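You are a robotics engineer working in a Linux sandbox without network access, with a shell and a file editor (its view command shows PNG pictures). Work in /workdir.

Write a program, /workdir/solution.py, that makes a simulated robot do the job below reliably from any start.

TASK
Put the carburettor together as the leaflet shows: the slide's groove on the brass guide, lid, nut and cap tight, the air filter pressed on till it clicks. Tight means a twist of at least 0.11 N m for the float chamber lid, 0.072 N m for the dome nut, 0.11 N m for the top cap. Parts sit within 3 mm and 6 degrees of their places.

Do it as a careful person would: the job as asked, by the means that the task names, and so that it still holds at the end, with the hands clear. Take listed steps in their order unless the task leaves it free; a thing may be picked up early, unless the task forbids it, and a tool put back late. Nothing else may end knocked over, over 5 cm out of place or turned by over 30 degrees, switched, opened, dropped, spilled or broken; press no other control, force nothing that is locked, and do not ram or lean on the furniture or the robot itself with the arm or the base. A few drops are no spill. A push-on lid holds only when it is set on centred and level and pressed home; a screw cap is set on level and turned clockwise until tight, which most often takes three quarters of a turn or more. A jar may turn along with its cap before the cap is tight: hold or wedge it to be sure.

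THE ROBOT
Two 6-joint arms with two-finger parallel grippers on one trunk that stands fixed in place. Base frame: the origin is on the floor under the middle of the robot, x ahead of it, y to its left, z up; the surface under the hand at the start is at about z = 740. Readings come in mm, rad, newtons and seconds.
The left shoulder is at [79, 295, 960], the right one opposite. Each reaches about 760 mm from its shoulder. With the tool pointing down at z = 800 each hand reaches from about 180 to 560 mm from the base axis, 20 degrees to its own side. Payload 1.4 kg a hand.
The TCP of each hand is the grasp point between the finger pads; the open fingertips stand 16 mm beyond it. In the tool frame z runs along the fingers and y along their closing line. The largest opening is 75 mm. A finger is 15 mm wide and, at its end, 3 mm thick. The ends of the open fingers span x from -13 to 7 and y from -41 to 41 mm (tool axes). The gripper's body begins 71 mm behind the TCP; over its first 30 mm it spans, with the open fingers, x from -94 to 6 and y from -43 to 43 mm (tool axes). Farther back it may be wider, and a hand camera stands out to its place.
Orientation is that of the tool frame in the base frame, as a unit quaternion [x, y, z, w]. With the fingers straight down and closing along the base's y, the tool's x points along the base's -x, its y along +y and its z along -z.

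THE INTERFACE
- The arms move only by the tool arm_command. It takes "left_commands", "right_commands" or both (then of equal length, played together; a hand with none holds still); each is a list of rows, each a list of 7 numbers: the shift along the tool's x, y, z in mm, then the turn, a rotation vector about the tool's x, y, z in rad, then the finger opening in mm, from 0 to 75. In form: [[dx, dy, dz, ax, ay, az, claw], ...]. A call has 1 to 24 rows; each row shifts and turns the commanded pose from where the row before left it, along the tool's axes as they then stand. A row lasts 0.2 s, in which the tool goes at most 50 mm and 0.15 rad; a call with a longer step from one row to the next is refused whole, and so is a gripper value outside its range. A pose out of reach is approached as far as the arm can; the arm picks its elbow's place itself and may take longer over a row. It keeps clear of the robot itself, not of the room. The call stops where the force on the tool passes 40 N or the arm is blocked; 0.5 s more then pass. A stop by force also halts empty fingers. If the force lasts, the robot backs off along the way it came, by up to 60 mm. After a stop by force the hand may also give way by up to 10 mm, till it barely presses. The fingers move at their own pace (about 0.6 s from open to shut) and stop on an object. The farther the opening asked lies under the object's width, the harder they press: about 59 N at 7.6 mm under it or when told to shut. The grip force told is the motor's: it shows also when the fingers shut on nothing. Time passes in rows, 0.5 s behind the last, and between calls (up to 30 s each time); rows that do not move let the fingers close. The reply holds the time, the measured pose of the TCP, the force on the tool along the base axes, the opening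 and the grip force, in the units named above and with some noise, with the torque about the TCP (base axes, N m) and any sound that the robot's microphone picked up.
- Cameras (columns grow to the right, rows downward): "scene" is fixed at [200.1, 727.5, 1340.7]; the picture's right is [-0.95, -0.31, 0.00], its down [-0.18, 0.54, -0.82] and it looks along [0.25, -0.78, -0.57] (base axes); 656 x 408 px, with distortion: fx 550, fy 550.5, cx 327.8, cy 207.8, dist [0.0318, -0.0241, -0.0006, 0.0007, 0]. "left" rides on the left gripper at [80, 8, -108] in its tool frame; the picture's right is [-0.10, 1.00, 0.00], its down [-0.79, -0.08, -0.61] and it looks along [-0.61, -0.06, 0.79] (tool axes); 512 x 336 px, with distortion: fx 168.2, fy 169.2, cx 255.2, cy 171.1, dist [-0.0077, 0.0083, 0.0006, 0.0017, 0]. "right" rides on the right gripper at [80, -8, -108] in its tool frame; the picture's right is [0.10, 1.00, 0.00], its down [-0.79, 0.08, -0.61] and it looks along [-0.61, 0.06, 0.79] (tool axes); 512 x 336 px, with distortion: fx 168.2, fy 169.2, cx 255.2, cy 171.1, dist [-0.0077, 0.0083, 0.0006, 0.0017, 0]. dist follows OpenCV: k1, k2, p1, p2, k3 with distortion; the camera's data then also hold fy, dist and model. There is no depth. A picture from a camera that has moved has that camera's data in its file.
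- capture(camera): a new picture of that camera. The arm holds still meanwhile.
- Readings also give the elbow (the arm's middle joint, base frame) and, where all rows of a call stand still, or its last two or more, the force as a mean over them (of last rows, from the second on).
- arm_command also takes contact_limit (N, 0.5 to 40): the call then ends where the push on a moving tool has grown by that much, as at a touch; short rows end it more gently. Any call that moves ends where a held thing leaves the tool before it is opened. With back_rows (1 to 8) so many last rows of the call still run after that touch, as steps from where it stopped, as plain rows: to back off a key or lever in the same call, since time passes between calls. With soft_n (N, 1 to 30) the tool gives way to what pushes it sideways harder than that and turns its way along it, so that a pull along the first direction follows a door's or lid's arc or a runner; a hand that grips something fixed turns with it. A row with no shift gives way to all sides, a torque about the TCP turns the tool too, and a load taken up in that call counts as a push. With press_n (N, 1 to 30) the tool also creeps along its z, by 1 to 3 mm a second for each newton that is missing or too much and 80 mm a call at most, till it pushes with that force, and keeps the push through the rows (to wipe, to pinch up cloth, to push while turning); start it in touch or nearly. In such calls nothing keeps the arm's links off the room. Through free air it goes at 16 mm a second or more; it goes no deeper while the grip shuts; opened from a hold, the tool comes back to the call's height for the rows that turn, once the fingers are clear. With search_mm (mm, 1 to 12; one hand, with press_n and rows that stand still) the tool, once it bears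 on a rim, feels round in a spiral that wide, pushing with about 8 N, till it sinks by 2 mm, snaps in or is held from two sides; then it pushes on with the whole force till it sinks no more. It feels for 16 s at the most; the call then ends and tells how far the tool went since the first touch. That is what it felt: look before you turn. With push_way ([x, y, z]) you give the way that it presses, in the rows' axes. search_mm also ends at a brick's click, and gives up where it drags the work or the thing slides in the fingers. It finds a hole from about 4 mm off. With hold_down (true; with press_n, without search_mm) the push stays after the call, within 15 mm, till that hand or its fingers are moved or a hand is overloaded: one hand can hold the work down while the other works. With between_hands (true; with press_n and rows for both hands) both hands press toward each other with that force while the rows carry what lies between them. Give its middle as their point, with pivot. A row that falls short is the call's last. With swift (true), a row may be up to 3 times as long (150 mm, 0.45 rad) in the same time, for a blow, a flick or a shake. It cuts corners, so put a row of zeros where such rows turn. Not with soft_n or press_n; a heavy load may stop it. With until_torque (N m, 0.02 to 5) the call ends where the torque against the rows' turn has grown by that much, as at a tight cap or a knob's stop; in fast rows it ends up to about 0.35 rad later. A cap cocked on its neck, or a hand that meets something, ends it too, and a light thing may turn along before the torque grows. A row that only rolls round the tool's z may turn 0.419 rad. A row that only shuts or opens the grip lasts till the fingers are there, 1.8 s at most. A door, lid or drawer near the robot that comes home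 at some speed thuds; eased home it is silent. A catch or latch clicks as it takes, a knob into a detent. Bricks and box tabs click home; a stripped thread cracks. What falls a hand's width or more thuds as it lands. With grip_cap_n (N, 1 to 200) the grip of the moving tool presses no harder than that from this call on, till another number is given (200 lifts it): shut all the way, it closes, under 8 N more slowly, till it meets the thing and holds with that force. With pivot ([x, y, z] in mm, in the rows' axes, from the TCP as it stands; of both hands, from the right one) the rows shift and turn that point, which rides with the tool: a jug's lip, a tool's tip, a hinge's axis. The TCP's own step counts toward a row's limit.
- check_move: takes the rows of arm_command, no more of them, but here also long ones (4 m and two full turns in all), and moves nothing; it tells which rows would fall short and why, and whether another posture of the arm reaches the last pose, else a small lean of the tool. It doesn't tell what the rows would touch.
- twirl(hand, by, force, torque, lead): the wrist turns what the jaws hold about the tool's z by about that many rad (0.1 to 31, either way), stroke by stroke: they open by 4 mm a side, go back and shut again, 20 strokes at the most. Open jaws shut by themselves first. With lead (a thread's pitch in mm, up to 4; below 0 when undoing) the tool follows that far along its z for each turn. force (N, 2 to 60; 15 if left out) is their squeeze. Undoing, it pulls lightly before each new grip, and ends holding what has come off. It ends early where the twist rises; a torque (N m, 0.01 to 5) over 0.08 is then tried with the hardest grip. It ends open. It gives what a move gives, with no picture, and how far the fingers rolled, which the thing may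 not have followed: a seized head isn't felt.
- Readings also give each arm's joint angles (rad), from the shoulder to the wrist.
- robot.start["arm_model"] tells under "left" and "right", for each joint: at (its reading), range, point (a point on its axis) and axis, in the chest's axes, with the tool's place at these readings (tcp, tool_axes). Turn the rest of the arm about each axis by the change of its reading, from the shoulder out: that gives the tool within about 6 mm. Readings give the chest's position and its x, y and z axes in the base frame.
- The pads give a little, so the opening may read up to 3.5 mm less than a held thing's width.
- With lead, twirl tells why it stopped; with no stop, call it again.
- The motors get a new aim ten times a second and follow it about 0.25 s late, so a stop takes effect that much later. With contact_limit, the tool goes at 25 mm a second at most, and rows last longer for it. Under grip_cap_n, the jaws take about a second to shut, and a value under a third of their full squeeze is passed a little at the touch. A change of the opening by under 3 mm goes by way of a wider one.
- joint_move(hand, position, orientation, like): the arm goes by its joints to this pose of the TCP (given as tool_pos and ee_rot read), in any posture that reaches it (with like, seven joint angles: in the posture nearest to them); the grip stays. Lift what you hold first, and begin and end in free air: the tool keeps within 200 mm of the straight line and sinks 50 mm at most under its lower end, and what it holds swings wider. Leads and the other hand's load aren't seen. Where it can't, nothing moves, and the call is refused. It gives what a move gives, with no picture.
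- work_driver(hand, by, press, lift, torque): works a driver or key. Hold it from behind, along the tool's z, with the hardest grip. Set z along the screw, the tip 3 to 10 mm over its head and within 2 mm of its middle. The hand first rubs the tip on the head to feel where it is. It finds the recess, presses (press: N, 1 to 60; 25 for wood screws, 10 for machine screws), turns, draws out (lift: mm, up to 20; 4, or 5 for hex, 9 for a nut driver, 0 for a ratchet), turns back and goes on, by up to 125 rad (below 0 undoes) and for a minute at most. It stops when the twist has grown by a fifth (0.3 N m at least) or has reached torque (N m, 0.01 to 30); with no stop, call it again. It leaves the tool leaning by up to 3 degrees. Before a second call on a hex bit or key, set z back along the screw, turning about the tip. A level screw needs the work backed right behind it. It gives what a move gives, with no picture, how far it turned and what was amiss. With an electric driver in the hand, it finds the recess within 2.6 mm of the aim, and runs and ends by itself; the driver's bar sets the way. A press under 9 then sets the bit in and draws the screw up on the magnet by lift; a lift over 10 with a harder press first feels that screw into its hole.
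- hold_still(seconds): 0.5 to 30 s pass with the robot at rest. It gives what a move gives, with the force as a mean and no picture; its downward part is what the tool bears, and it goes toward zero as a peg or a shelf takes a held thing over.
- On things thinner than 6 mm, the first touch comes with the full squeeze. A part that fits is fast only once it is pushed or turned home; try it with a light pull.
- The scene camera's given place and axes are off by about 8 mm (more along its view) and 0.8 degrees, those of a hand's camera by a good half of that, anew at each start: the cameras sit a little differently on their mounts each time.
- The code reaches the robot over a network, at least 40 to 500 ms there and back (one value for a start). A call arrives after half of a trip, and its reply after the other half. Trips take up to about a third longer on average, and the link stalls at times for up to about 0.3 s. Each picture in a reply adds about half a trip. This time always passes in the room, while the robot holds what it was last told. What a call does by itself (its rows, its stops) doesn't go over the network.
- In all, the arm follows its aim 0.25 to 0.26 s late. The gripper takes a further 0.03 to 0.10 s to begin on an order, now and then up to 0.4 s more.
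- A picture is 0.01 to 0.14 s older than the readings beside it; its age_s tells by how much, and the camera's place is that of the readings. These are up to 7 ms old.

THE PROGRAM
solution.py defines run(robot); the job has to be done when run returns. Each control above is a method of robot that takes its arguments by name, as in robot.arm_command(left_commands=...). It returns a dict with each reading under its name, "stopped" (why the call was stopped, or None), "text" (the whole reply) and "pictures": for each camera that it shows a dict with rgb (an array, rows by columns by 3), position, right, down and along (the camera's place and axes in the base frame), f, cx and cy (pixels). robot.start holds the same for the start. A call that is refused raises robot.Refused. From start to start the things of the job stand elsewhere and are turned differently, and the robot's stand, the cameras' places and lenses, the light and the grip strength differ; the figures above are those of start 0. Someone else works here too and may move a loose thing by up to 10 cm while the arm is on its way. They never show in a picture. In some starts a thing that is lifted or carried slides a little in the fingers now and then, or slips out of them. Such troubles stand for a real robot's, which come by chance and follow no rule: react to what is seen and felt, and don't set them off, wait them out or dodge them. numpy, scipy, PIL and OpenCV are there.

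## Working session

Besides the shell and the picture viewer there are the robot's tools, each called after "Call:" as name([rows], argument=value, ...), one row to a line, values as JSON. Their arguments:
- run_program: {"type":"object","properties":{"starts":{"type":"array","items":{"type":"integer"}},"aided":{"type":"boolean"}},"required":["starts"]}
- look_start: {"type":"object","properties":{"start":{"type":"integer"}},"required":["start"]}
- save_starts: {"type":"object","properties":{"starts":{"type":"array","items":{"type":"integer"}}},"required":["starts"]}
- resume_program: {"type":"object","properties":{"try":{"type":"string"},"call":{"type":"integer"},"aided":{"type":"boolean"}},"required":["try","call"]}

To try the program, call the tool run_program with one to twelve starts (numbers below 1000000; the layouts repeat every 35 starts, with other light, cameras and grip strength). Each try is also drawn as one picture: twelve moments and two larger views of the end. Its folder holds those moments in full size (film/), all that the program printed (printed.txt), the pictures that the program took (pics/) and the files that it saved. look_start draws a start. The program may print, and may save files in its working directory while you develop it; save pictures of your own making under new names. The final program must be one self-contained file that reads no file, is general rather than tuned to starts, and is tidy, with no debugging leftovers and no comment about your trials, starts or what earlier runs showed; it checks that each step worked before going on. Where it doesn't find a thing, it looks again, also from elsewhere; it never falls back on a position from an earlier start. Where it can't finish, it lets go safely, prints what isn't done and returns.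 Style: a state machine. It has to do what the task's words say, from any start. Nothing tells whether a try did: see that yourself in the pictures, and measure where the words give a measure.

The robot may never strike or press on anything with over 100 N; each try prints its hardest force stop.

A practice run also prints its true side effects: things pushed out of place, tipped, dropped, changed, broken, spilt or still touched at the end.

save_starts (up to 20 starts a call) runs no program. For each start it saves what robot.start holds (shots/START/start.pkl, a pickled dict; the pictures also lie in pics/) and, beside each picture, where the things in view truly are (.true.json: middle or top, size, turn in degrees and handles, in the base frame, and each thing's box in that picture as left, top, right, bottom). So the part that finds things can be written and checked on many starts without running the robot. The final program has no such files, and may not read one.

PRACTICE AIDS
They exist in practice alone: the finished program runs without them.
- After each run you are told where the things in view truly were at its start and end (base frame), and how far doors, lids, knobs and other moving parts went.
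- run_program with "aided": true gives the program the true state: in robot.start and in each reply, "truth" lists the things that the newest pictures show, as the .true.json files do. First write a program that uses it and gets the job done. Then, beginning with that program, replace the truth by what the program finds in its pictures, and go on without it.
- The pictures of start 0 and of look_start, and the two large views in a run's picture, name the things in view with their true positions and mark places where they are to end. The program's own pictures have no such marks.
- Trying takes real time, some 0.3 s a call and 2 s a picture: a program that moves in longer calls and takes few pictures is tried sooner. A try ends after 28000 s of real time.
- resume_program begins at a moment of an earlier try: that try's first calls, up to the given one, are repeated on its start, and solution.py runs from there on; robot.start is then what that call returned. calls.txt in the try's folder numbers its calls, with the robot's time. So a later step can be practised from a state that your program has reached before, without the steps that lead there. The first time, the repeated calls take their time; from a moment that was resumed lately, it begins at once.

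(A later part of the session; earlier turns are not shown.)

Call:
run_program(starts=[0,5,12,27], aided=true)

```text
start 0: the program ran to its end; ended at 2859 s after 1269 calls; force stops 0; side effects: none; picture: runs/032_start0/film.png
truly, at the start (base frame, mm): carburettor body middle [416.0, 129.0, 778.0], turned 180.0 degrees; brass float middle [384.0, -61.0, 758.0], turned 13.0 degrees; fuel union middle [295.0, 170.0, 745.0], turned 158.0 degrees; throttle slide middle [287.0, -36.0, 757.0], turned 119.0 degrees; slide spring middle [496.0, -111.0, 755.0], turned -169.0 degrees; float chamber lid middle [266.0, 62.0, 757.0], turned 159.0 degrees; dome nut middle [509.0, 177.0, 748.0], turned 75.0 degrees; top cap middle [523.0, -29.0, 754.0], turned -26.0 degrees; air filter middle [431.0, 10.0, 754.0], turned -180.0 degrees; sprocket middle [525.0, 390.0, 761.0], turned -70.0 degrees; wheel hub middle [525.0, 555.0, 768.0], turned -90.0 degrees
truly, at the end (base frame, mm): carburettor body middle [433.0, 172.0, 778.0], turned 68.0 degrees; fuel union middle [426.0, 140.0, 807.0], turned 74.0 degrees; throttle slide middle [287.0, -36.0, 757.0], turned 119.0 degrees; slide spring middle [496.0, -111.0, 755.0], turned -169.0 degrees; float chamber lid middle [428.0, 147.0, 802.0], turned 120.0 degrees; dome nut middle [428.0, 147.0, 820.0], turned -100.0 degrees; top cap middle [523.0, -29.0, 754.0], turned -26.0 degrees; air filter middle [431.0, 10.0, 754.0], turned -180.0 degrees; sprocket middle [525.0, 390.0, 761.0], turned -70.0 degrees; wheel hub middle [525.0, 555.0, 768.0], turned -90.0 degrees
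FETCH: the nut is not where it was
CHOOSE: the body is not found
SCREW: the nut does not get tight
CHOOSE: the body is not found
SCREW: the nut does not get tight
CHOOSE: the body is not found
CHOOSE: the body is not found
SCREW: the nut does not get tight
CHOOSE: the body is not found
SCREW: the nut does not get tight
SCREW: the nut does not get tight
CHOOSE: the body is not found
SCREW: the nut does not get tight
SCREW: the nut does not get tight
SCREW: the nut does not get tight
SCREW: the nut does not get tight
Not fitted: nut, slide, spring, cap, filter
calls 1269 pics 303 real 2812 s cpu 236

start 5: the program ran to its end; ended at 2277 s after 915 calls; force stops 0; side effects: none; picture: runs/032_start5/film.png
truly, at the start (base frame, mm): carburettor body middle [430.0, -66.0, 778.0], turned -79.0 degrees; brass float middle [570.0, -165.0, 758.0], turned 139.0 degrees; fuel union middle [381.0, 95.0, 745.0], turned 123.0 degrees; throttle slide middle [589.0, 4.0, 757.0], turned -14.0 degrees; slide spring middle [503.0, -126.0, 755.0], turned -58.0 degrees; float chamber lid middle [363.0, 32.0, 757.0], turned -16.0 degrees; dome nut middle [454.0, -178.0, 748.0], turned 131.0 degrees; top cap middle [320.0, -160.0, 754.0], turned 44.0 degrees; air filter middle [520.0, -4.0, 754.0], turned 70.0 degrees; sprocket middle [525.0, 240.0, 761.0], turned -70.0 degrees
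truly, at the end (base frame, mm): carburettor body middle [406.0, -66.0, 778.0], turned -122.0 degrees; fuel union middle [420.0, -36.0, 807.0], turned -120.0 degrees; throttle slide middle [589.0, 4.0, 757.0], turned -14.0 degrees; slide spring middle [503.0, -126.0, 755.0], turned -58.0 degrees; float chamber lid middle [416.0, -42.0, 802.0], turned -52.0 degrees; dome nut middle [373.0, -18.0, 748.0], turned -92.0 degrees; top cap middle [320.0, -160.0, 754.0], turned 44.0 degrees; air filter middle [520.0, -4.0, 754.0], turned 70.0 degrees; sprocket middle [525.0, 240.0, 761.0], turned -70.0 degrees; wheel hub middle [525.0, 405.0, 768.0], turned -90.0 degrees
FETCH: the nut is not where it was
CHOOSE: the body is not found
CHOOSE: the body is not found
CHOOSE: the body is not found
CHOOSE: the body is not found
CHOOSE: the body is not found
CHOOSE: the body is not found
CHOOSE: the body is not found
CHOOSE: the body is not found
SCREW: a pose is out of reach
CHOOSE: the body is not found
CHOOSE: the body is not found
CHOOSE: the body is not found
CHOOSE: the body is not found
REGRIP: the fingers shut to 0 mm on the nut
CHOOSE: the body is not found
Not fitted: nut, slide, spring, cap, filter
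calls 915 pics 254 real 2022 s cpu 225

start 12: the program ran to its end; ended at 2511 s after 911 calls; force stops 0; side effects: none; picture: runs/032_start12/film.png
truly, at the start (base frame, mm): carburettor body middle [452.0, 124.0, 778.0], turned -78.0 degrees; brass float middle [529.0, 190.0, 758.0], turned 30.0 degrees; fuel union middle [342.0, 256.0, 745.0], turned -174.0 degrees; throttle slide middle [250.0, -60.0, 757.0], turned 37.0 degrees; slide spring middle [276.0, 48.0, 755.0], turned -4.0 degrees; float chamber lid middle [467.0, 24.0, 757.0], turned 148.0 degrees; dome nut middle [264.0, 3.0, 748.0], turned -128.0 degrees; top cap middle [425.0, -61.0, 754.0], turned -3.0 degrees; air filter middle [317.0, 155.0, 754.0], turned -102.0 degrees; sprocket middle [525.0, 390.0, 761.0], turned -70.0 degrees; wheel hub middle [525.0, 555.0, 768.0], turned -90.0 degrees
truly, at the end (base frame, mm): carburettor body middle [332.0, -6.0, 778.0], turned 179.0 degrees; fuel union middle [364.0, -2.0, 807.0], turned 177.0 degrees; throttle slide middle [250.0, -60.0, 757.0], turned 37.0 degrees; slide spring middle [276.0, 48.0, 755.0], turned -4.0 degrees; float chamber lid middle [358.0, -3.0, 802.0], turned -78.0 degrees; dome nut middle [264.0, 3.0, 748.0], turned -128.0 degrees; top cap middle [425.0, -61.0, 754.0], turned -3.0 degrees; air filter middle [317.0, 155.0, 754.0], turned -102.0 degrees; sprocket middle [525.0, 390.0, 761.0], turned -70.0 degrees; wheel hub middle [525.0, 555.0, 768.0], turned -90.0 degrees
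REGRIP: a pose is out of reach
FETCH: the right arm stopped: row 2 (row 2: the arm would meet the robot's body; short by 3.0 mm and 0.0 rad)
FETCH: the right arm finds no free way
CHOOSE: the body is not found
CHOOSE: the body is not found
FETCH: the right arm finds no free way
FETCH: the right arm finds no free way
FETCH: the right arm finds no free way
FETCH: the right arm finds no free way
CHOOSE: the body is not found
FETCH: the right arm finds no free way
FETCH: the right arm finds no free way
FETCH: the right arm finds no free way
CHOOSE: the body is not found
CHOOSE: the body is not found
FETCH: the right arm finds no free way
Not fitted: nut, slide, spring, cap, filter
calls 911 pics 246 real 2220 s cpu 219

start 27: the program ran to its end; ended at 2635 s after 983 calls; force stops 0; side effects: none; picture: runs/032_start27/film.png
truly, at the start (base frame, mm): carburettor body middle [345.0, -40.0, 778.0], turned -151.0 degrees; brass float middle [439.0, 78.0, 758.0], turned 49.0 degrees; fuel union middle [236.0, -62.0, 745.0], turned 167.0 degrees; throttle slide middle [334.0, 142.0, 757.0], turned -144.0 degrees; slide spring middle [513.0, -123.0, 755.0], turned -13.0 degrees; float chamber lid middle [247.0, 148.0, 757.0], turned 39.0 degrees; dome nut middle [433.0, -155.0, 748.0], turned -51.0 degrees; top cap middle [451.0, -3.0, 754.0], turned -168.0 degrees; air filter middle [195.0, -120.0, 754.0], turned 3.0 degrees; wheel hub middle [475.0, 455.0, 768.0], turned -90.0 degrees; sprocket middle [475.0, 290.0, 761.0], turned -70.0 degrees
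truly, at the end (base frame, mm): carburettor body middle [346.0, -23.0, 778.0], turned 146.0 degrees; fuel union middle [236.0, -62.0, 745.0], turned 167.0 degrees; throttle slide middle [334.0, 142.0, 757.0], turned -144.0 degrees; slide spring middle [513.0, -123.0, 755.0], turned -13.0 degrees; float chamber lid middle [369.0, -34.0, 802.0], turned 81.0 degrees; dome nut middle [433.0, -155.0, 748.0], turned -51.0 degrees; top cap middle [451.0, -3.0, 754.0], turned -168.0 degrees; air filter middle [195.0, -120.0, 754.0], turned 3.0 degrees; sprocket middle [475.0, 290.0, 761.0], turned -70.0 degrees; wheel hub middle [475.0, 455.0, 768.0], turned -90.0 degrees
FETCH: the right arm stopped: row 3 (row 3: the arm would meet the robot's body; short by 6.0 mm and 0.0 rad)
FETCH: the right arm stopped: row 3 (row 3: the arm would meet the robot's body; short by 6.0 mm and 0.0 rad)
FETCH: the right arm stopped: row 3 (row 3: the arm would meet the robot's body; short by 5.0 mm and 0.0 rad)
FETCH: the right arm stopped: row 2 (row 2: the arm would meet the robot's body; short by 4.0 mm and 0.0 rad)
FETCH: the right arm stopped: row 2 (row 2: the arm would meet the robot's body; short by 4.0 mm and 0.0 rad)
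FETCH: the right arm stopped: row 3 (row 3: the arm would meet the robot's body; short by 6.0 mm and 0.0 rad)
FETCH: the right arm stopped: row 2 (row 2: the arm would meet the robot's body; short by 4.0 mm and 0.0 rad)
FETCH: the right arm stopped: row 3 (row 3: the arm would meet the robot's body; short by 5.0 mm and 0.0 rad)
FETCH: the right arm stopped: row 3 (row 3: the arm would meet the robot's body; short by 5.0 mm and 0.0 rad)
FETCH: the right arm stopped: row 2 (row 2: the arm would meet the robot's body; short by 4.0 mm and 0.0 rad)
CHOOSE: the union makes no headway
FETCH: the right arm stopped: row 2 (row 2: the arm would meet the robot's body; short by 5.0 mm and 0.0 rad)
FETCH: the right arm stopped: row 3 (row 3: the arm would meet the robot's body; short by 6.0 mm and 0.0 rad)
FETCH: the right arm stopped: row 3 (row 3: the arm would meet the robot's body; short by 5.0 mm and 0.035 rad)
FETCH: the right arm stopped: row 3 (row 3: the arm would meet the robot's body; short by 5.0 mm and 0.0 rad)
FETCH: the right arm stopped: row 3 (row 3: the arm would meet the robot's body; short by 6.0 mm and 0.0 rad)
Not fitted: union, nut, slide, spring, cap, filter
calls 983 pics 246 real 2315 s cpu 222
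```

```bash
cd /workdir/runs; head -150 032_start0/log.txt | cut -c1-190
```

```text
   0     0 SURVEY float
  35    99    search body [402.4 133.2] 0.39
  35    99    search filter [437.1  10. ] 0.65
  35    99    search union [294.6 173.2] 0.37
  35    99    search lid [271.6  62.3] 0.26
  35    99    search cap [529.1 -29.3] 0.49
  35    99    search float [390.  -61.6] 0.43
  35    99    search nut [516.2 176.7] 0.28
  35    99    search slide [292.3 -35.7] 0.43
  35    99    groove 120 conf 0.46
  35    99    groove 0 conf 1.20
  35    99    groove 2 conf 1.70
  35    99    groove 0 conf 2.28
  35    99    groove -2 conf 2.69
  35    99    groove 0 conf 3.00
  35    99    groove 2 conf 3.49
  35    99    search spring [ 502.  -112.2] 0.35
  35    99    12 views [('body', 'vs(7.3 0.0 0.0 y-0)'), ('filter', 'vs(6.1 -0.0 0.0)'), ('union', 'vs(6.2 0.7 0.4 y1)'), ('lid', 'vs(5.6 0.3 0.0)'), ('cap', 'vs(6.1 -0.3 0.5)'), ('float', '
  35    99 CHOOSE float
  35    99    errand float left lean 0 None
  35    99 FETCH float
  39   129    sight float [-0.1  0.   0. ] 0.61 vs(5.9 -0.6 0.0)
  41   132    sight float [0.1 0.1 0. ] 0.64 vs(6.0 -0.5 0.0)
  45   140    grip miss [ 1.5 -1.2  4. ]
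  47   143    opening 26.6 22.3
  48   143    sight float [-1.9  0.9  0. ] 0.59 vs(6.0 -0.6 0.0)
  51   147    load float [-0.1  0.   0. ] 0.59 vs(5.1 -0.3 0.0 TILT2)
  51   147 CARRY float
  51   147 SET_DOWN float
  53   149    load float [ 0.  -0.3  0. ] 0.53 vs(5.7 -0.4 -0.3)
  59   159    stood [388.6 -62.  741.1] missing 3.1
  63   163    sight float [0.4 1.2 0. ] 0.63 vs(5.0 -0.8 0.0)
  63   163 CHOOSE float
  63   163    errand float left lean 0 None
  63   163 FETCH float
  65   165    sight float [ 0. -0.  0.] 0.62 vs(5.0 -0.8 0.0)
  67   168    sight float [0.  0.1 0. ] 0.65 vs(5.1 -0.8 0.0)
  68   170    grip miss [ 0.2 -0.4  0.7]
  70   174    opening 26.2 22.8
  71   174    sight float [-0.6  0.1  0. ] 0.66 vs(5.5 -0.6 0.0)
  74   177    load float [ 0.3 -0.1 -0. ] 0.62 vs(5.1 0.2 -0.2)
  74   177 CARRY float
  77   184    load float [-0.3 -0.2  0. ] 0.75 vs(6.3 0.4 0.2)
  77   184    sight body [-0.1  0.1 -0. ] 0.58 vs(7.2 0.0 0.0 y-0)
  77   184 INSERT float
  79   186    sight body [-0.1 -0.  -0. ] 0.59 vs(7.2 0.0 0.0 y-0)
  79   186    aim [-2.3 -0.3  5.1]
  82   190    sight body [ 0.1 -0.  -0. ] 0.59 vs(7.2 -0.0 0.0 y-1)
  82   190    aim [-0.8  0.2  2.5]
  83   192    entered [ 0.1 -0.7 -0.8]
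  86   195    sight body [0.  0.  0.1] 0.57 vs(7.2 0.0 0.0 y-0)
  86   195    inserted [-0.4 -1.  -8.3] vs(6.6 -0.1 -0.3)
  88   197 CHECK float
  90   199    sight body [ 0.  0. -0.] 0.61 vs(7.3 0.0 0.0 y-0)
  90   199    CHECKED float proud 0.0 share 0.00 TRUE(flo 443,134 z12 y-33 t0) TRUE(bod 416,129 z0 y180 t0)
  90   199 CHOOSE lid
  90   199    errand lid left lean 0 None
  90   199 FETCH lid
  93   207    sight lid [-0.2 -0.1  0. ] 0.77 vs(5.4 0.2 0.0)
  95   210    sight lid [ 0.  -0.2  0. ] 0.76 vs(5.4 -0.0 0.0)
  97   214    grip miss [-0.7  0.2 -0.7]
  99   217    opening 40.7 41.5
 100   217    sight lid [0.  0.1 0. ] 0.74 vs(5.4 0.1 0.0)
 103   221    load lid [-0.  -0.2 -0. ] 0.69 vs(5.6 0.8 0.1)
 103   221 CARRY lid
 106   229    load lid [-0.1 -0.1  0. ] 0.64 vs(6.2 -0.4 0.7)
 106   229    sight body [-0.1 -0.  -0. ] 0.57 vs(7.2 -0.0 0.0 y-0)
 106   229 INSERT lid
 108   232    sight body [-0.1  0.  -0.1] 0.58 vs(7.1 -0.0 0.0 y-1)
 108   232    aim [-4.1 -0.8  7. ]
 114   241    sight body [ 0.1 -0.   0.1] 0.54 vs(7.2 -0.0 0.0 y-0)
 114   241    aim [-1.9  0.5  4.5]
 115   243    entered [ 0.3 -0.4 -1.4]
 119   248    sight body [-0.1  0.6 -0.5] 0.39 vs(7.1 0.4 0.0 y-1)
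 119   248    inserted [-0.1 -0.5 -1.4] vs(6.3 -0.2 0.6)
 119   248 SCREW lid
 123   254    sight body [ 0.2 -0.7  0.2] 0.52 vs(7.4 -0.2 0.0 y0)
 123   254    stroke 75 along -0 turned 75 proud 3.4 share 0.64 op 40.7 z 811.1 lag [ 10. -25.  11. -14.  -6. -21.] [7.9, -3.7, 10.8] 0.11 TRUE(lid 442,133 z48 y157 t0) 
 123   254 REGRIP lid
 125   260    grip miss [ 0.  -0.6  1.1]
 127   262 SCREW lid
 131   268    sight body [-0.2  0.2  0.4] 0.53 vs(7.2 0.2 0.0 y-0)
 131   268    stroke 75 along -0 turned 150 proud 3.2 share 0.70 op 40.3 z 809.4 lag [ 13. -28.  16. -22.  -1. -17.] [7.5, -4.2, 10.8] 0.05 TRUE(lid 442,133 z48 y82 t0) 
 131   268 REGRIP lid
 134   276    grip miss [ 0.7 -0.3  1.2]
 136   278 SCREW lid
 140   284    sight body [-0.2  0.4  0.2] 0.52 vs(7.1 -0.4 0.0 y-0)
 140   284    stroke 74 along -0 turned 224 proud 2.9 share 0.68 op 40.3 z 809.0 lag [ 13. -28.  11. -13.  -1. -24.] [7.3, -3.0, 10.3] 0.13 TRUE(lid 442,134 z47 y8 t0) 
 140   284 REGRIP lid
 141   288    grip miss [0.3 0.5 0.8]
 143   291 SCREW lid
 147   296    sight body [ 0.1 -0.1 -0.3] 0.51 vs(7.1 0.4 0.0 y-0)
 147   296    stroke 75 along 0 turned 298 proud 2.8 share 0.70 op 40.7 z 809.9 lag [ 12. -26.   8.  -7.   2. -16.] [6.5, -1.4, 9.9] 0.11 TRUE(lid 442,133 z47 y-67 t0) 
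 147   296 REGRIP lid
 149   302    grip miss [0.3 0.3 0.1]
 151   304 SCREW lid
 155   310    sight body [ 0.2 -0.1 -0.4] 0.54 vs(7.3 0.2 0.0 y0)
 155   310    stroke 75 along 0 turned 372 proud 2.4 share 0.69 op 40.3 z 810.7 lag [ 13. -25.   5.  -4.  -7. -15.] [8.5, -2.9, 11.0] 0.1 TRUE(lid 442,133 z47 y-142 t0) 
 155   310 REGRIP lid
 156   314    grip miss [ 0.7 -0.4 -1.2]
 158   317 SCREW lid
 162   323    sight body [ 0.   0.1 -0.1] 0.50 vs(7.3 0.2 0.0 y0)
 162   323    stroke 75 along 0 turned 447 proud 2.3 share 0.68 op 40.3 z 812.2 lag [ 10. -30.  11.  -6. -10. -20.] [8.9, -3.3, 10.0] 0.11 TRUE(lid 442,133 z47 y143 t0) 
 162   323 REGRIP lid
 165   330    grip miss [ 0.3 -0.6  0.2]
 167   333 SCREW lid
 171   339    sight body [ 0.   0.  -0.1] 0.53 vs(7.3 0.2 0.0 y-0)
 171   339    stroke 74 along 0 turned 521 proud 2.1 share 0.69 op 40.7 z 809.4 lag [ 14. -29.  13. -11. -14. -19.] [10.0, -4.2, 9.8] 0.09 TRUE(lid 442,133 z47 y68 t0) 
 171   339 REGRIP lid
 172   343    grip miss [-0.9 -0.9 -1.4]
 174   345 SCREW lid
 178   351    sight body [ 0.1 -0.  -0.4] 0.52 vs(7.4 0.1 0.0 y-0)
 178   351    stroke 74 along 0 turned 595 proud 1.8 share 0.70 op 40.3 z 811.2 lag [ 13. -31.  17. -10. -15. -22.] [7.0, -3.3, 10.5] 0.08 TRUE(lid 442,133 z46 y-7 t0) 
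 178   351 REGRIP lid
 180   357    grip miss [ 0.1 -0.6  1.2]
 182   360 SCREW lid
 186   366    sight body [-0.1  0.3  0.1] 0.52 vs(7.3 0.4 0.0 y-0)
 186   366    stroke 75 along -0 turned 670 proud 1.7 share 0.70 op 40.3 z 807.5 lag [ 11. -31.  16. -16. -18. -18.] [6.1, -2.0, 9.4] 0.11 TRUE(lid 442,133 z46 y-81 t0) 
 186   366 REGRIP lid
 188   371    grip miss [-0.5 -0.3  1.2]
 190   373 SCREW lid
 194   379    sight body [ 0.1 -0.  -0.4] 0.51 vs(7.4 0.2 0.0 y-1)
 194   379    stroke 75 along 0 turned 744 proud 1.4 share 0.70 op 40.7 z 808.8 lag [ 13. -31.  16. -23. -13. -14.] [10.6, -4.1, 10.2] 0.06 TRUE(lid 442,133 z46 y-156 t0) 
 194   379 REGRIP lid
 196   385    grip miss [-1.  -0.6  0.1]
 198   388 SCREW lid
 202   394    sight body [0.1 0.1 0.1] 0.51 vs(7.4 0.4 0.0 y-1)
 202   394    stroke 74 along -0 turned 818 proud 1.3 share 0.68 op 40.3 z 808.5 lag [ 10. -32.  21. -24. -15. -22.] [8.1, -2.8, 10.2] 0.09 TRUE(lid 442,133 z46 y129 t0) 
 202   394 REGRIP lid
 204   400    grip miss [ 0.1 -0.  -0.7]
 206   402 SCREW lid
 210   408    sight body [ 0.1  0.  -0.4] 0.52 vs(6.5 0.2 0.0 y-0)
 210   408    stroke 75 along 0 turned 892 proud 1.2 share 0.65 op 40.3 z 810.7 lag [ 11. -32.  23. -20.  -3. -16.] [6.1, -3.0, 9.8] 0.06 TRUE(lid 442,132 z46 y54 t0) 
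 210   408 REGRIP lid
 212   414    grip miss [ 0.4 -0.6  0.3]
 214   417 SCREW lid
 218   423    sight body [-0.1  0.3  0.2] 0.54 vs(7.5 -0.4 0.0 y0)
 218   423    stroke 74 along -0 turned 967 proud 0.8 share 0.70 op 40.7 z 807.9 lag [ 12. -30.  19. -27.  -1. -18.] [9.3, -3.4, 10.0] 0.07 TRUE(lid 442,133 z45 y-20 t0) 
 218   423 REGRIP lid
 219   427    grip miss [ 0.2 -0.6  0.4]
 221   429 SCREW lid
 225   435    sight body [-0.1  0.1  0.4] 0.55 vs(7.4 -0.1 0.0 y-0)
 225   435    stroke 74 along -0 turned 1042 proud 0.8 share 0.70 op 40.7 z 808.9 lag [ 12. -35.  27. -29.   4. -20.] [9.2, -4.4, 11.0] 0.11 TRUE(lid 442,133 z45 y-94 t0) 
 225   435 REGRIP lid
 229   444    grip miss [-0.4 -0.2  0.7]
 231   446 SCREW lid
 235   452    sight body [-0.2 -0.9  1.2] 0.55 vs(7.1 0.3 0.0 y-0)
 235   452    stroke 43 along 7 turned 1078 proud 0.7 share 0.68 op 40.3 z 805.9 lag [ 14.  11.   9.   5.   2. -40.] [-6.7, 3.1, 25.6] 0.41 TRUE(lid 442,135 z45 y-137 t0) 
 235   452 REGRIP lid
 237   456    grip miss [ 0.2  0.7 -0.4]
```

```bash
cd /workdir/runs; sed -n '150,330p' 032_start0/log.txt | grep -v -E 'REGRIP|SCREW (lid|nut)$|grip miss|groove|search (filter|cap|slide|spring)' | cut -c1-200 | head -110
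```

```text
 243   463    sight body [ 0.1  0.7 -3.3] 0.55 vs(7.2 -0.2 0.0 y-1)
 243   463    stroke 43 along 43 turned 1077 proud 0.8 share 0.68 op 40.3 z 808.3 lag [ 14.  -3.  10.  -6.   7. -44.] [-1.8, 1.1, 24.7] 0.36 TRUE(lid 442,134 z45 y-180 t0) 
 243   463 CHECK lid
 245   465    sight body [0.1 0.1 0. ] 0.57 vs(7.3 -0.2 0.0 y-0)
 245   465    CHECKED lid proud 0.8 share 0.72 TRUE(lid 442,134 z45 y-180 t0) TRUE(bod 422,151 z0 y129 t0)
 245   465 CHOOSE union
 245   465    errand union left lean 0 None
 245   465 FETCH union
 248   473    sight union [-0.1 -0.3 -1.5] 0.77 vs(6.0 0.2 0.4 y-1)
 250   475    sight union [ 0.2 -0.  -0.1] 0.75 vs(6.2 0.2 0.4 y-1)
 253   481    opening 17.1 22.8
 254   481    sight union [ 0.  -0.6  0.7] 0.79 vs(6.2 0.7 -0.6 y-0)
 257   485    load union [ 0.  -0.3  0. ] 0.68 vs(6.0 0.8 -0.3 y-1)
 257   485 CARRY union
 260   493    load union [-0.1 -0.1 -0. ] 0.70 vs(6.1 0.3 0.2 y-0)
 260   493    sight body [-0.  -0.2 -0. ] 0.56 vs(7.3 -0.4 0.0 y-1)
 260   493 INSERT union
 262   495    sight body [-0.1  0.1 -0.1] 0.56 vs(7.2 -0.3 0.0 y-1)
 262   495    aim [-4.  -2.6  9.1]
 267   502    sight body [-0.  -0.   0.1] 0.54 vs(7.2 -0.3 0.0 y-0)
 267   502    aim [-2.1 -1.2  7.8]
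 268   504    entered [0.5 0.2 0.8]
 274   512    sight body [0.  0.2 0. ] 0.57 vs(7.3 -0.1 0.0 y-0)
 274   512    inserted [  0.3  -0.6 -17.7] vs(6.7 0.1 -0.3 y0)
 276   514 CHECK union
 278   516    sight body [-0.  -0.1  0.4] 0.57 vs(7.4 -0.1 0.0 y-0)
 278   516    CHECKED union proud 0.1 share 0.61 TRUE(uni 447,129 z61 y130 t0) TRUE(bod 422,151 z0 y129 t0)
 278   516 CHOOSE nut
 278   516    errand nut left lean 0 None
 278   516 FETCH nut
 281   524    sight nut [-0.7  0.1  0. ] 0.66 vs(6.5 -0.2 0.0)
 283   527    sight nut [0.6 0.1 0. ] 0.56 vs(7.1 -0.0 0.0)
 286   532    opening 12.9 39.5
 287   532    sight nut [0.4 0.  0. ] 0.20 vs(6.5 1.0 0.0)
 287   532    search nut [518.  180.8] 0.06
 287   532 TROUBLE FETCH the nut is not where it was
 287   532 RECOVER nut
 292   538 SURVEY nut
 326   635    search body [ 734.8 -128. ] 0.05
 326   635    search nut [516.8 176.2] 0.28
 326   635    12 views [('filter', 'vs(6.2 -0.0 0.0)'), ('cap', 'vs(6.1 -0.2 0.5)'), ('nut', 'vs(6.8 0.2 0.0)'), ('slide', 'vs(5.5 0.3 -0.5 y1)'), ('spring', 'vs(6.1 -1.4 0.0)')]
 326   635 CHOOSE nut
 326   635 TROUBLE CHOOSE the body is not found
 326   635 RECOVER nut
 330   646 SURVEY nut
 366   743    search body [404.7 172. ] 0.30
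 366   743    search nut [516.9 176.3] 0.21
 366   743    12 views [('body', 'vs(7.6 -0.3 0.0 y0)'), ('filter', 'vs(6.3 -0.0 0.0)'), ('cap', 'vs(6.2 -0.3 0.5)'), ('nut', 'vs(6.9 0.3 0.0)'), ('slide', 'vs(5.3 0.2 -0.5 y1)'), ('spring', 'vs(6.1 -
 366   743 CHOOSE nut
 366   743    errand nut left lean 0 None
 366   743 FETCH nut
 370   761    sight nut [-2.6  2.9  0. ] 0.41 vs(4.3 3.3 0.0)
 372   764    sight nut [ 1.1 -2.7  0. ] 0.33 vs(5.4 0.5 0.0)
 375   768    opening 14.4 41.8
 376   768    sight nut [-0.7  0.3  0. ] 0.26 vs(6.7 0.8 0.0)
 376   768    search nut [514.7 176.8] 0.16
 379   772    load nut [ 0.1 -0.1 -0. ] 0.29 vs(6.9 0.6 -0.0)
 379   772 CARRY nut
 381   777    load nut [-0.1 -0.1  0. ] 0.32 vs(6.8 0.1 -0.1)
 381   777    sight body [-0.2  0.2 -0.2] 0.57 vs(7.4 -0.2 0.0 y-0)
 381   777 INSERT nut
 383   780    sight body [-0.  -0.1 -0.1] 0.53 vs(7.3 -0.3 0.0 y-0)
 383   780    aim [-2.  -0.1  5.3]
 385   781    sight body [ 0.   0.  -0.1] 0.56 vs(7.3 -0.3 0.0 y-0)
 385   781    aim [-1.  -0.5  3.4]
 386   783    entered [-0.3 -0.3 -0.8]
 390   788    sight body [-0.2  0.2 -0.1] 0.54 vs(7.1 -0.1 0.0 y-0)
 390   788    inserted [-0.4 -0.7 -0.7] vs(6.7 0.4 0.3)
 394   796    sight body [ 0.2 -0.1  0.2] 0.56 vs(7.4 -0.2 0.0 y-0)
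 394   796    stroke 119 along -0 turned 120 proud 4.4 share 0.73 op 14.1 z 837.2 lag [ 13. -24.  14. -22.   4. -16.] [7.5, -3.9, 10.5] 0.07 TRUE(nut 434,143 z78 y-113 t0) TRUE(uni 439,139 z61 y143 t0
 403   814    sight body [-0.3  0.5  0.2] 0.54 vs(7.2 -0.6 0.0 y0)
 403   814    stroke 119 along -0 turned 239 proud 4.2 share 0.66 op 14.4 z 836.8 lag [ 11. -29.  21. -28.   5. -23.] [6.9, -3.6, 11.4] 0.07 TRUE(nut 434,144 z77 y129 t0) TRUE(uni 439,140 z61 y143 t0)
 411   831    sight body [-0.4  0.4  0.5] 0.55 vs(7.0 -0.1 0.0 y-0)
 411   831    stroke 120 along -1 turned 359 proud 3.7 share 0.67 op 14.1 z 834.6 lag [  7. -24.  13. -20.   7. -20.] [6.3, -3.9, 10.5] 0.05 TRUE(nut 434,145 z77 y11 t0) TRUE(uni 439,140 z61 y143 t0)
 422   854    sight body [-0.   0.2  0.8] 0.55 vs(7.2 -0.6 0.0 y0)
 422   854    stroke 119 along -1 turned 479 proud 3.8 share 0.65 op 12.9 z 836.5 lag [  9. -30.  22. -23.   9. -25.] [5.1, -3.0, 10.8] 0.06 TRUE(nut 434,145 z77 y-98 t0) TRUE(uni 439,142 z61 y145 t0)
 433   878    sight body [-0.4 -0.4  0.8] 0.53 vs(7.0 -0.4 0.0 y0)
 433   878    stroke 119 along -1 turned 599 proud 3.2 share 0.55 op 13.3 z 833.5 lag [ 10. -24.  13. -22.  -5. -19.] [8.0, -3.6, 9.4] 0.08 TRUE(nut 434,147 z76 y146 t0) TRUE(uni 439,143 z61 y146 t0)
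 444   900    sight body [-0.2  0.3  0.2] 0.53 vs(6.9 -0.1 0.0 y-1)
 444   900    stroke 119 along -0 turned 719 proud 2.8 share 0.61 op 12.9 z 835.5 lag [  8. -26.  16. -20.  11. -21.] [6.6, -3.5, 9.9] 0.09 TRUE(nut 434,147 z76 y23 t0) TRUE(uni 439,143 z61 y146 t0)
 455   924    sight body [-0.6 -0.   0.7] 0.56 vs(7.5 -0.5 0.0 y0)
 455   924    stroke 119 along -1 turned 839 proud 2.9 share 0.69 op 13.3 z 832.4 lag [ 10. -25.  14. -28.   2. -23.] [5.9, -3.2, 10.4] 0.06 TRUE(nut 434,149 z76 y-95 t0) TRUE(uni 439,145 z61 y147 t0)
 466   946    sight body [-0.2  0.5  0.2] 0.55 vs(7.3 0.0 0.0 y-1)
 466   946    stroke 119 along -0 turned 958 proud 2.0 share 0.64 op 13.3 z 833.7 lag [  9. -24.  14. -20.  21. -18.] [5.0, -3.4, 10.9] 0.09 TRUE(nut 433,150 z75 y145 t0) TRUE(uni 439,146 z61 y147 t0)
 477   969    sight body [ 0.2  0.1 -0.1] 0.54 vs(7.4 0.1 0.0 y0)
 477   969    stroke 119 along 0 turned 1077 proud 1.7 share 0.57 op 12.9 z 835.7 lag [ 10. -29.  21. -28.   4. -26.] [5.6, -3.2, 10.6] 0.1 TRUE(nut 434,150 z75 y30 t0) TRUE(uni 439,146 z61 y147 t0)
 488   991    sight body [-0.1 -0.9  0.4] 0.54 vs(7.5 -0.2 0.0 y-0)
 488   991    stroke 119 along -0 turned 1197 proud 1.4 share 0.66 op 12.9 z 834.5 lag [  9. -24.  17. -25.   3. -25.] [5.7, -3.0, 11.1] 0.05 TRUE(nut 434,150 z75 y-92 t0) TRUE(uni 439,147 z61 y147 t0
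 499  1011    sight body [-0.5 -0.7  0.2] 0.53 vs(7.0 -0.5 0.0 y-0)
 499  1011    stroke 44 along -0 turned 1241 proud 1.7 share 0.49 op 12.9 z 834.7 lag [ 10.  19.  -0.  -2. -11. -17.] [-8.2, 3.1, 12.2] 0.07 TRUE(nut 433,151 z75 y-136 t0) TRUE(uni 439,147 z61 y147 t0
 508  1025    sight body [-0.2  0.5  0. ] 0.52 vs(6.9 -0.0 0.0 y-0)
 508  1025    stroke 44 along -0 turned 1286 proud 1.9 share 0.61 op 14.4 z 830.0 lag [  8.  14.   3.  -4. -17. -21.] [-6.3, 1.9, 25.6] 0.08 TRUE(nut 433,152 z74 y179 t0) TRUE(uni 439,148 z61 y148 t0)
 515  1035    sight body [-0.   0.1  0.3] 0.52 vs(6.9 0.2 0.0 y-1)
 515  1035    stroke 44 along -0 turned 1330 proud 1.3 share 0.52 op 14.8 z 831.3 lag [ 11.  11.   4.  -6. -14. -16.] [-6.3, 2.9, 26.1] 0.09 TRUE(nut 433,152 z74 y134 t0) TRUE(uni 439,148 z61 y148 t0)
 524  1048    sight body [ 0.3 -0.2 -0.2] 0.53 vs(7.1 -0.1 0.0 y0)
 524  1048    stroke 44 along 0 turned 1375 proud 1.8 share 0.53 op 14.1 z 831.6 lag [ 12.  16.   0.   1. -11. -15.] [-6.1, 2.6, 26.4] 0.09 TRUE(nut 434,152 z74 y91 t0) TRUE(uni 440,148 z61 y148 t0)
 532  1060    sight body [-0.3  0.3  0.3] 0.52 vs(6.9 -0.7 0.0 y-1)
 532  1060    stroke 44 along -0 turned 1419 proud 1.1 share 0.49 op 12.9 z 832.7 lag [ 11.  20.  -4.   5.  -7. -16.] [-5.3, 2.9, 27.3] 0.09 TRUE(nut 433,152 z74 y44 t0) TRUE(uni 440,149 z61 y148 t0)
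 543  1078    sight body [ 0.1 -0.1 -0.4] 0.51 vs(7.0 0.2 0.0 y0)
 543  1078    stroke 44 along 0 turned 1463 proud 1.3 share 0.53 op 14.4 z 831.9 lag [ 10.  21.   3.   4. -17. -18.] [-1.5, 1.3, 27.1] 0.12 TRUE(nut 433,152 z74 y-2 t0) TRUE(uni 440,148 z61 y148 t0)
 551  1090    sight body [ 0.1 -0.  -0. ] 0.51 vs(7.0 0.2 0.0 y0)
 551  1090    stroke 44 along 0 turned 1508 proud 0.9 share 0.55 op 14.8 z 833.8 lag [ 10.  21.   1.   1. -13. -19.] [-3.5, 2.0, 26.9] 0.1 TRUE(nut 433,152 z74 y-46 t0) TRUE(uni 440,148 z61 y148 t0)
 560  1103    sight body [-0.1  0.1  0.1] 0.55 vs(6.9 0.3 0.0 y0)
 560  1103    stroke 44 along -0 turned 1552 proud 0.8 share 0.54 op 14.4 z 831.8 lag [ 10.  22.  -9.   8. -11. -21.] [-5.0, 2.8, 26.1] 0.06 TRUE(nut 433,152 z74 y-90 t0) TRUE(uni 439,149 z61 y148 t0)
```

```bash
cd /workdir/runs; grep -E 'stroke|TROUBLE|CHECKED' 032_start0/log.txt | sed -n '36,75p' | sed -E 's/ share [0-9.]+//; s/lag \[.* (-?[0-9]+)\.\] \[/lag6 \1 [/; s/TRUE//g' | cut -c1-190
```

```text
 532  1060    stroke 44 along -0 turned 1419 proud 1.1 op 12.9 z 832.7 lag6 -16 [-5.3, 2.9, 27.3] 0.09 (nut 433,152 z74 y44 t0) (uni 440,149 z61 y148 t0)
 543  1078    stroke 44 along 0 turned 1463 proud 1.3 op 14.4 z 831.9 lag6 -18 [-1.5, 1.3, 27.1] 0.12 (nut 433,152 z74 y-2 t0) (uni 440,148 z61 y148 t0)
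 551  1090    stroke 44 along 0 turned 1508 proud 0.9 op 14.8 z 833.8 lag6 -19 [-3.5, 2.0, 26.9] 0.1 (nut 433,152 z74 y-46 t0) (uni 440,148 z61 y148 t0)
 560  1103    stroke 44 along -0 turned 1552 proud 0.8 op 14.4 z 831.8 lag6 -21 [-5.0, 2.8, 26.1] 0.06 (nut 433,152 z74 y-90 t0) (uni 439,149 z61 y148 t0)
 569  1117    stroke 44 along 0 turned 1596 proud 0.8 op 12.9 z 832.7 lag6 -17 [-6.2, 2.7, 26.6] 0.08 (nut 433,152 z74 y-136 t0) (uni 439,149 z61 y148 t0)
 578  1131    stroke 44 along 0 turned 1640 proud 0.0 op 14.4 z 831.0 lag6 -16 [-6.0, 4.1, 26.7] 0.09 (nut 433,153 z73 y178 t0) (uni 439,149 z61 y148 t0)
 589  1149    stroke 44 along -0 turned 1685 proud 0.7 op 14.8 z 833.5 lag6 -16 [-4.6, 3.5, 26.3] 0.1 (nut 433,153 z73 y134 t0) (uni 439,149 z61 y148 t0)
 600  1166    stroke 44 along -2 turned 1731 proud 0.8 op 13.3 z 828.6 lag6 -18 [-7.1, 3.4, 26.1] 0.11 (nut 433,154 z73 y100 t0) (uni 439,152 z61 y151 t0)
 611  1185    stroke 44 along 0 turned 1775 proud -0.1 op 13.3 z 828.9 lag6 -20 [-6.8, 3.4, 25.4] 0.1 (nut 433,155 z73 y42 t0) (uni 439,152 z61 y151 t0)
 619  1197    stroke 44 along -0 turned 1819 proud 0.5 op 14.4 z 831.2 lag6 -17 [-5.2, 1.1, 24.7] 0.06 (nut 433,155 z73 y-1 t0) (uni 439,152 z61 y151 t0)
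 626  1207    stroke 44 along -0 turned 1864 proud 0.3 op 14.8 z 831.4 lag6 -20 [0.2, 0.8, 25.1] 0.1 (nut 433,155 z73 y-45 t0) (uni 439,152 z61 y151 t0)
 634  1220    stroke 44 along 0 turned 1908 proud 0.0 op 14.1 z 833.4 lag6 -16 [-4.1, 2.8, 25.5] 0.09 (nut 433,155 z73 y-89 t0) (uni 439,152 z61 y151 t0)
 642  1232    stroke 44 along -0 turned 1952 proud 0.6 op 13.3 z 830.1 lag6 -20 [-5.0, 3.2, 25.1] 0.13 (nut 433,156 z73 y-136 t0) (uni 439,153 z61 y151 t0)
 642  1232 TROUBLE SCREW the nut does not get tight
 681  1334 TROUBLE CHOOSE the body is not found
 736  1480    stroke 44 along -0 turned 1997 proud -0.1 op 14.8 z 828.5 lag6 -22 [4.9, -0.6, 25.8] 0.1 (nut 433,156 z72 y179 t0) (uni 439,153 z61 y155 t0)
 736  1480 TROUBLE SCREW the nut does not get tight
 777  1586 TROUBLE CHOOSE the body is not found
 815  1692 TROUBLE CHOOSE the body is not found
 868  1833    stroke 44 along -0 turned 2041 proud -0.5 op 14.1 z 829.1 lag6 -20 [3.3, -0.9, 24.3] 0.08 (nut 433,156 z72 y135 t0) (uni 439,153 z61 y155 t0)
 868  1833 TROUBLE SCREW the nut does not get tight
 910  1942 TROUBLE CHOOSE the body is not found
 962  2081    stroke 44 along 0 turned 2085 proud 0.1 op 12.9 z 831.8 lag6 -21 [4.0, -0.9, 25.1] 0.07 (nut 433,156 z72 y88 t0) (uni 439,153 z61 y154 t0)
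 962  2081 TROUBLE SCREW the nut does not get tight
1013  2208    stroke 44 along -0 turned 2130 proud -0.6 op 14.4 z 830.4 lag6 -25 [5.1, -0.8, 25.0] 0.11 (nut 433,156 z72 y43 t0) (uni 439,153 z61 y154 t0)
1013  2208 TROUBLE SCREW the nut does not get tight
1054  2312 TROUBLE CHOOSE the body is not found
1107  2448    stroke 43 along -0 turned 2173 proud -0.3 op 14.8 z 829.4 lag6 -37 [4.3, -0.1, 25.4] 0.24 (nut 433,156 z72 y0 t0) (uni 439,153 z61 y154 t0)
1107  2448 TROUBLE SCREW the nut does not get tight
1160  2580    stroke 43 along 22 turned 2194 proud -0.2 op 12.9 z 828.5 lag6 -44 [4.5, -1.2, 24.7] 0.33 (nut 433,153 z72 y-32 t0) (uni 438,148 z61 y132 t0)
1160  2580 TROUBLE SCREW the nut does not get tight
1215  2721    stroke 43 along 32 turned 2204 proud 0.1 op 14.8 z 828.6 lag6 -46 [4.3, -2.9, 23.5] 0.35 (nut 431,151 z72 y-74 t0) (uni 432,144 z61 y99 t0)
1215  2721 TROUBLE SCREW the nut does not get tight
1266  2849    stroke 42 along 25 turned 2222 proud -0.8 op 12.9 z 829.4 lag6 -49 [4.6, -1.5, 24.4] 0.35 (nut 428,147 z72 y-100 t0) (uni 426,140 z61 y74 t0)
1266  2849 TROUBLE SCREW the nut does not get tight
```

```bash
cd /workdir/runs; for s in 5 12 27; do echo == $s; grep -E 'stroke|TROUBLE|CHECKED|inserted|errand|\[arm' 032_start$s/log.txt | sed -E 's/ share [0-9.]+//; s/lag \[.* (-?[0-9]+)\.\] \[[^]]*\]/lag6 \1/; s/TRUE//g' | awk '/stroke/{n++; if (n>1 && $6<3 && $6>-3 && $8<1000) next} {print}' | head -24 | cut -c1-170; done
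```

```text
== 5
  35    97    errand float right lean 20 None
  38   126    errand float right lean 20 None
  71   174    inserted [ 1.7 -1.2 -9. ] vs(14.7 1.1 -0.0)
  75   177    CHECKED float proud 0.0 (flo 421,-44 z12 y-172 t0) (bod 429,-67 z0 y-79 t0)
  75   177    errand lid right lean 0 None
  98   211    inserted [-0.5 -0.1 -1.8] vs(13.5 1.1 0.2)
 102   217    stroke 74 along 0 turned 74 proud 3.4 op 40.5 z 808.5 lag6 20 0.13 (lid 420,-43 z48 y-83 t0) 
 215   416    stroke 74 along -0 turned 1044 proud 0.7 op 40.4 z 808.0 lag6 18 0.13 (lid 412,-48 z45 y34 t0) 
 224   431    stroke 43 along 6 turned 1082 proud 0.5 op 40.0 z 806.0 lag6 42 0.35 (lid 411,-47 z45 y-9 t0) 
 232   443    stroke 43 along 43 turned 1082 proud 0.5 op 40.4 z 802.8 lag6 47 0.45 (lid 415,-43 z45 y-52 t0) 
 234   445    CHECKED lid proud 0.5 (lid 415,-43 z45 y-52 t0) (bod 405,-67 z0 y-122 t0)
 234   445    errand union left lean 0 None
 264   503    inserted [ -0.3   0.1 -17.9] vs(13.3 0.7 0.5 y1)
 268   507    CHECKED union proud 0.3 (uni 420,-36 z61 y-120 t0) (bod 406,-66 z0 y-122 t0)
 268   507    errand nut right lean 0 None
 283   543 TROUBLE FETCH the nut is not where it was
 324   651 TROUBLE CHOOSE the body is not found
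 364   760 TROUBLE CHOOSE the body is not found
 402   868 TROUBLE CHOOSE the body is not found
 442   978 TROUBLE CHOOSE the body is not found
 482  1088 TROUBLE CHOOSE the body is not found
 520  1193 TROUBLE CHOOSE the body is not found
 558  1299 TROUBLE CHOOSE the body is not found
 598  1416 TROUBLE CHOOSE the body is not found
== 12
  35   108    errand float left lean 0 None
  59   174    inserted [ 0.  -0.9 -8.8] vs(5.7 -3.4 0.2)
  63   178    CHECKED float proud 0.0 (flo 442,148 z12 y-140 t0) (bod 452,124 z0 y-78 t0)
  63   178    errand lid left lean 0 None
  95   244    inserted [ 0.1 -0.  -1.5] vs(5.9 -4.0 0.5)
  99   251    stroke 44 along 0 turned 44 proud 3.2 op 40.1 z 807.4 lag6 -33 0.1 (lid 442,149 z48 y-19 t0) 
 132   310    stroke 44 along -3 turned 181 proud 2.9 op 40.5 z 811.4 lag6 -29 0.11 (lid 438,148 z48 y-148 t0) 
 132   310 TROUBLE REGRIP a pose is out of reach
 171   422    errand body left lean 0 (array([320., -20.]), -165)
 295   697    stroke 67 along 0 turned 1054 proud 0.6 op 40.3 z 806.1 lag6 21 0.14 (lid 356,0 z45 y-35 t0) 
 304   714    stroke 43 along 18 turned 1079 proud 0.6 op 40.3 z 802.8 lag6 46 0.37 (lid 358,-3 z45 y-78 t0) 
 306   717    CHECKED lid proud 0.4 (lid 358,-3 z45 y-78 t0) (bod 332,-6 z0 y179 t0)
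 306   717    errand union left lean 0 None
 333   775    inserted [-1.3  1.  -0.8] vs(4.4 -3.8 -0.5 y-0)
 346   795    inserted [  0.4  -0.2 -18.2] vs(4.7 -2.9 0.2 y-0)
 350   800    CHECKED union proud -0.3 (uni 364,-2 z61 y177 t0) (bod 332,-6 z0 y179 t0)
 350   800    errand nut right lean 0 None
 357   825    [arm_command] {'right hand out of reach, approached as far as the arm can': "row 2 (row 2: the arm would meet the robot's body; short by 3.0 mm and 0.0 rad)
 358   826 TROUBLE FETCH the right arm stopped: row 2 (row 2: the arm would meet the robot's body; short by 3.0 mm and 0.0 rad)
 401   949    errand nut right lean 0 None
 401   949 TROUBLE FETCH the right arm finds no free way
 439  1068 TROUBLE CHOOSE the body is not found
 479  1188 TROUBLE CHOOSE the body is not found
 519  1308    errand nut right lean 0 None
== 27
  35   102    errand float left lean 0 None
  61   160    inserted [ 0.  -1.3 -6.8] vs(-9.7 4.3 -0.8)
  65   164    CHECKED float proud 0.0 (flo 365,-24 z12 y80 t0) (bod 345,-40 z0 y-151 t0)
  65   164    errand lid left lean 0 None
 110   243    inserted [-0.6 -0.  -2.2] vs(-9.6 4.4 -0.2)
 114   250    stroke 74 along -0 turned 75 proud 3.6 op 40.3 z 809.3 lag6 -11 0.09 (lid 366,-22 z48 y70 t0) 
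 231   465    stroke 75 along 1 turned 1034 proud 0.9 op 40.3 z 806.4 lag6 -13 0.05 (lid 372,-28 z45 y168 t0) 
 239   479    stroke 44 along 23 turned 1056 proud 1.0 op 40.3 z 805.6 lag6 -32 0.23 (lid 370,-34 z45 y123 t0) 
 257   521    stroke 43 along 32 turned 1066 proud 0.9 op 40.1 z 803.3 lag6 47 0.34 (lid 369,-34 z45 y81 t0) 
 259   523    CHECKED lid proud 1.0 (lid 369,-34 z45 y81 t0) (bod 346,-23 z0 y146 t0)
 259   523    errand union right lean 20 None
 264   539    [arm_command] {'right hand out of reach, approached as far as the arm can': "row 3 (row 3: the arm would meet the robot's body; short by 6.0 mm and 0.0 rad)
 265   540 TROUBLE FETCH the right arm stopped: row 3 (row 3: the arm would meet the robot's body; short by 6.0 mm and 0.0 rad)
 306   654    errand union right lean 20 None
 311   676    [arm_command] {'right hand out of reach, approached as far as the arm can': "row 3 (row 3: the arm would meet the robot's body; short by 6.0 mm and 0.0 rad)
 312   677 TROUBLE FETCH the right arm stopped: row 3 (row 3: the arm would meet the robot's body; short by 6.0 mm and 0.0 rad)
 355   793    errand union right lean 20 None
 360   814    [arm_command] {'right hand out of reach, approached as far as the arm can': "row 3 (row 3: the arm would meet the robot's body; short by 5.0 mm and 0.0 rad)
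 361   815 TROUBLE FETCH the right arm stopped: row 3 (row 3: the arm would meet the robot's body; short by 5.0 mm and 0.0 rad)
 403   933    errand union right lean 20 None
 408   955    [arm_command] {'right hand out of reach, approached as far as the arm can': "row 2 (row 2: the arm would meet the robot's body; short by 4.0 mm and 0.0 rad)
 409   956 TROUBLE FETCH the right arm stopped: row 2 (row 2: the arm would meet the robot's body; short by 4.0 mm and 0.0 rad)
 452  1074    errand union right lean 20 None
 457  1095    [arm_command] {'right hand out of reach, approached as far as the arm can': "row 2 (row 2: the arm would meet the robot's body; short by 4.0 mm and 0.0 rad)
```

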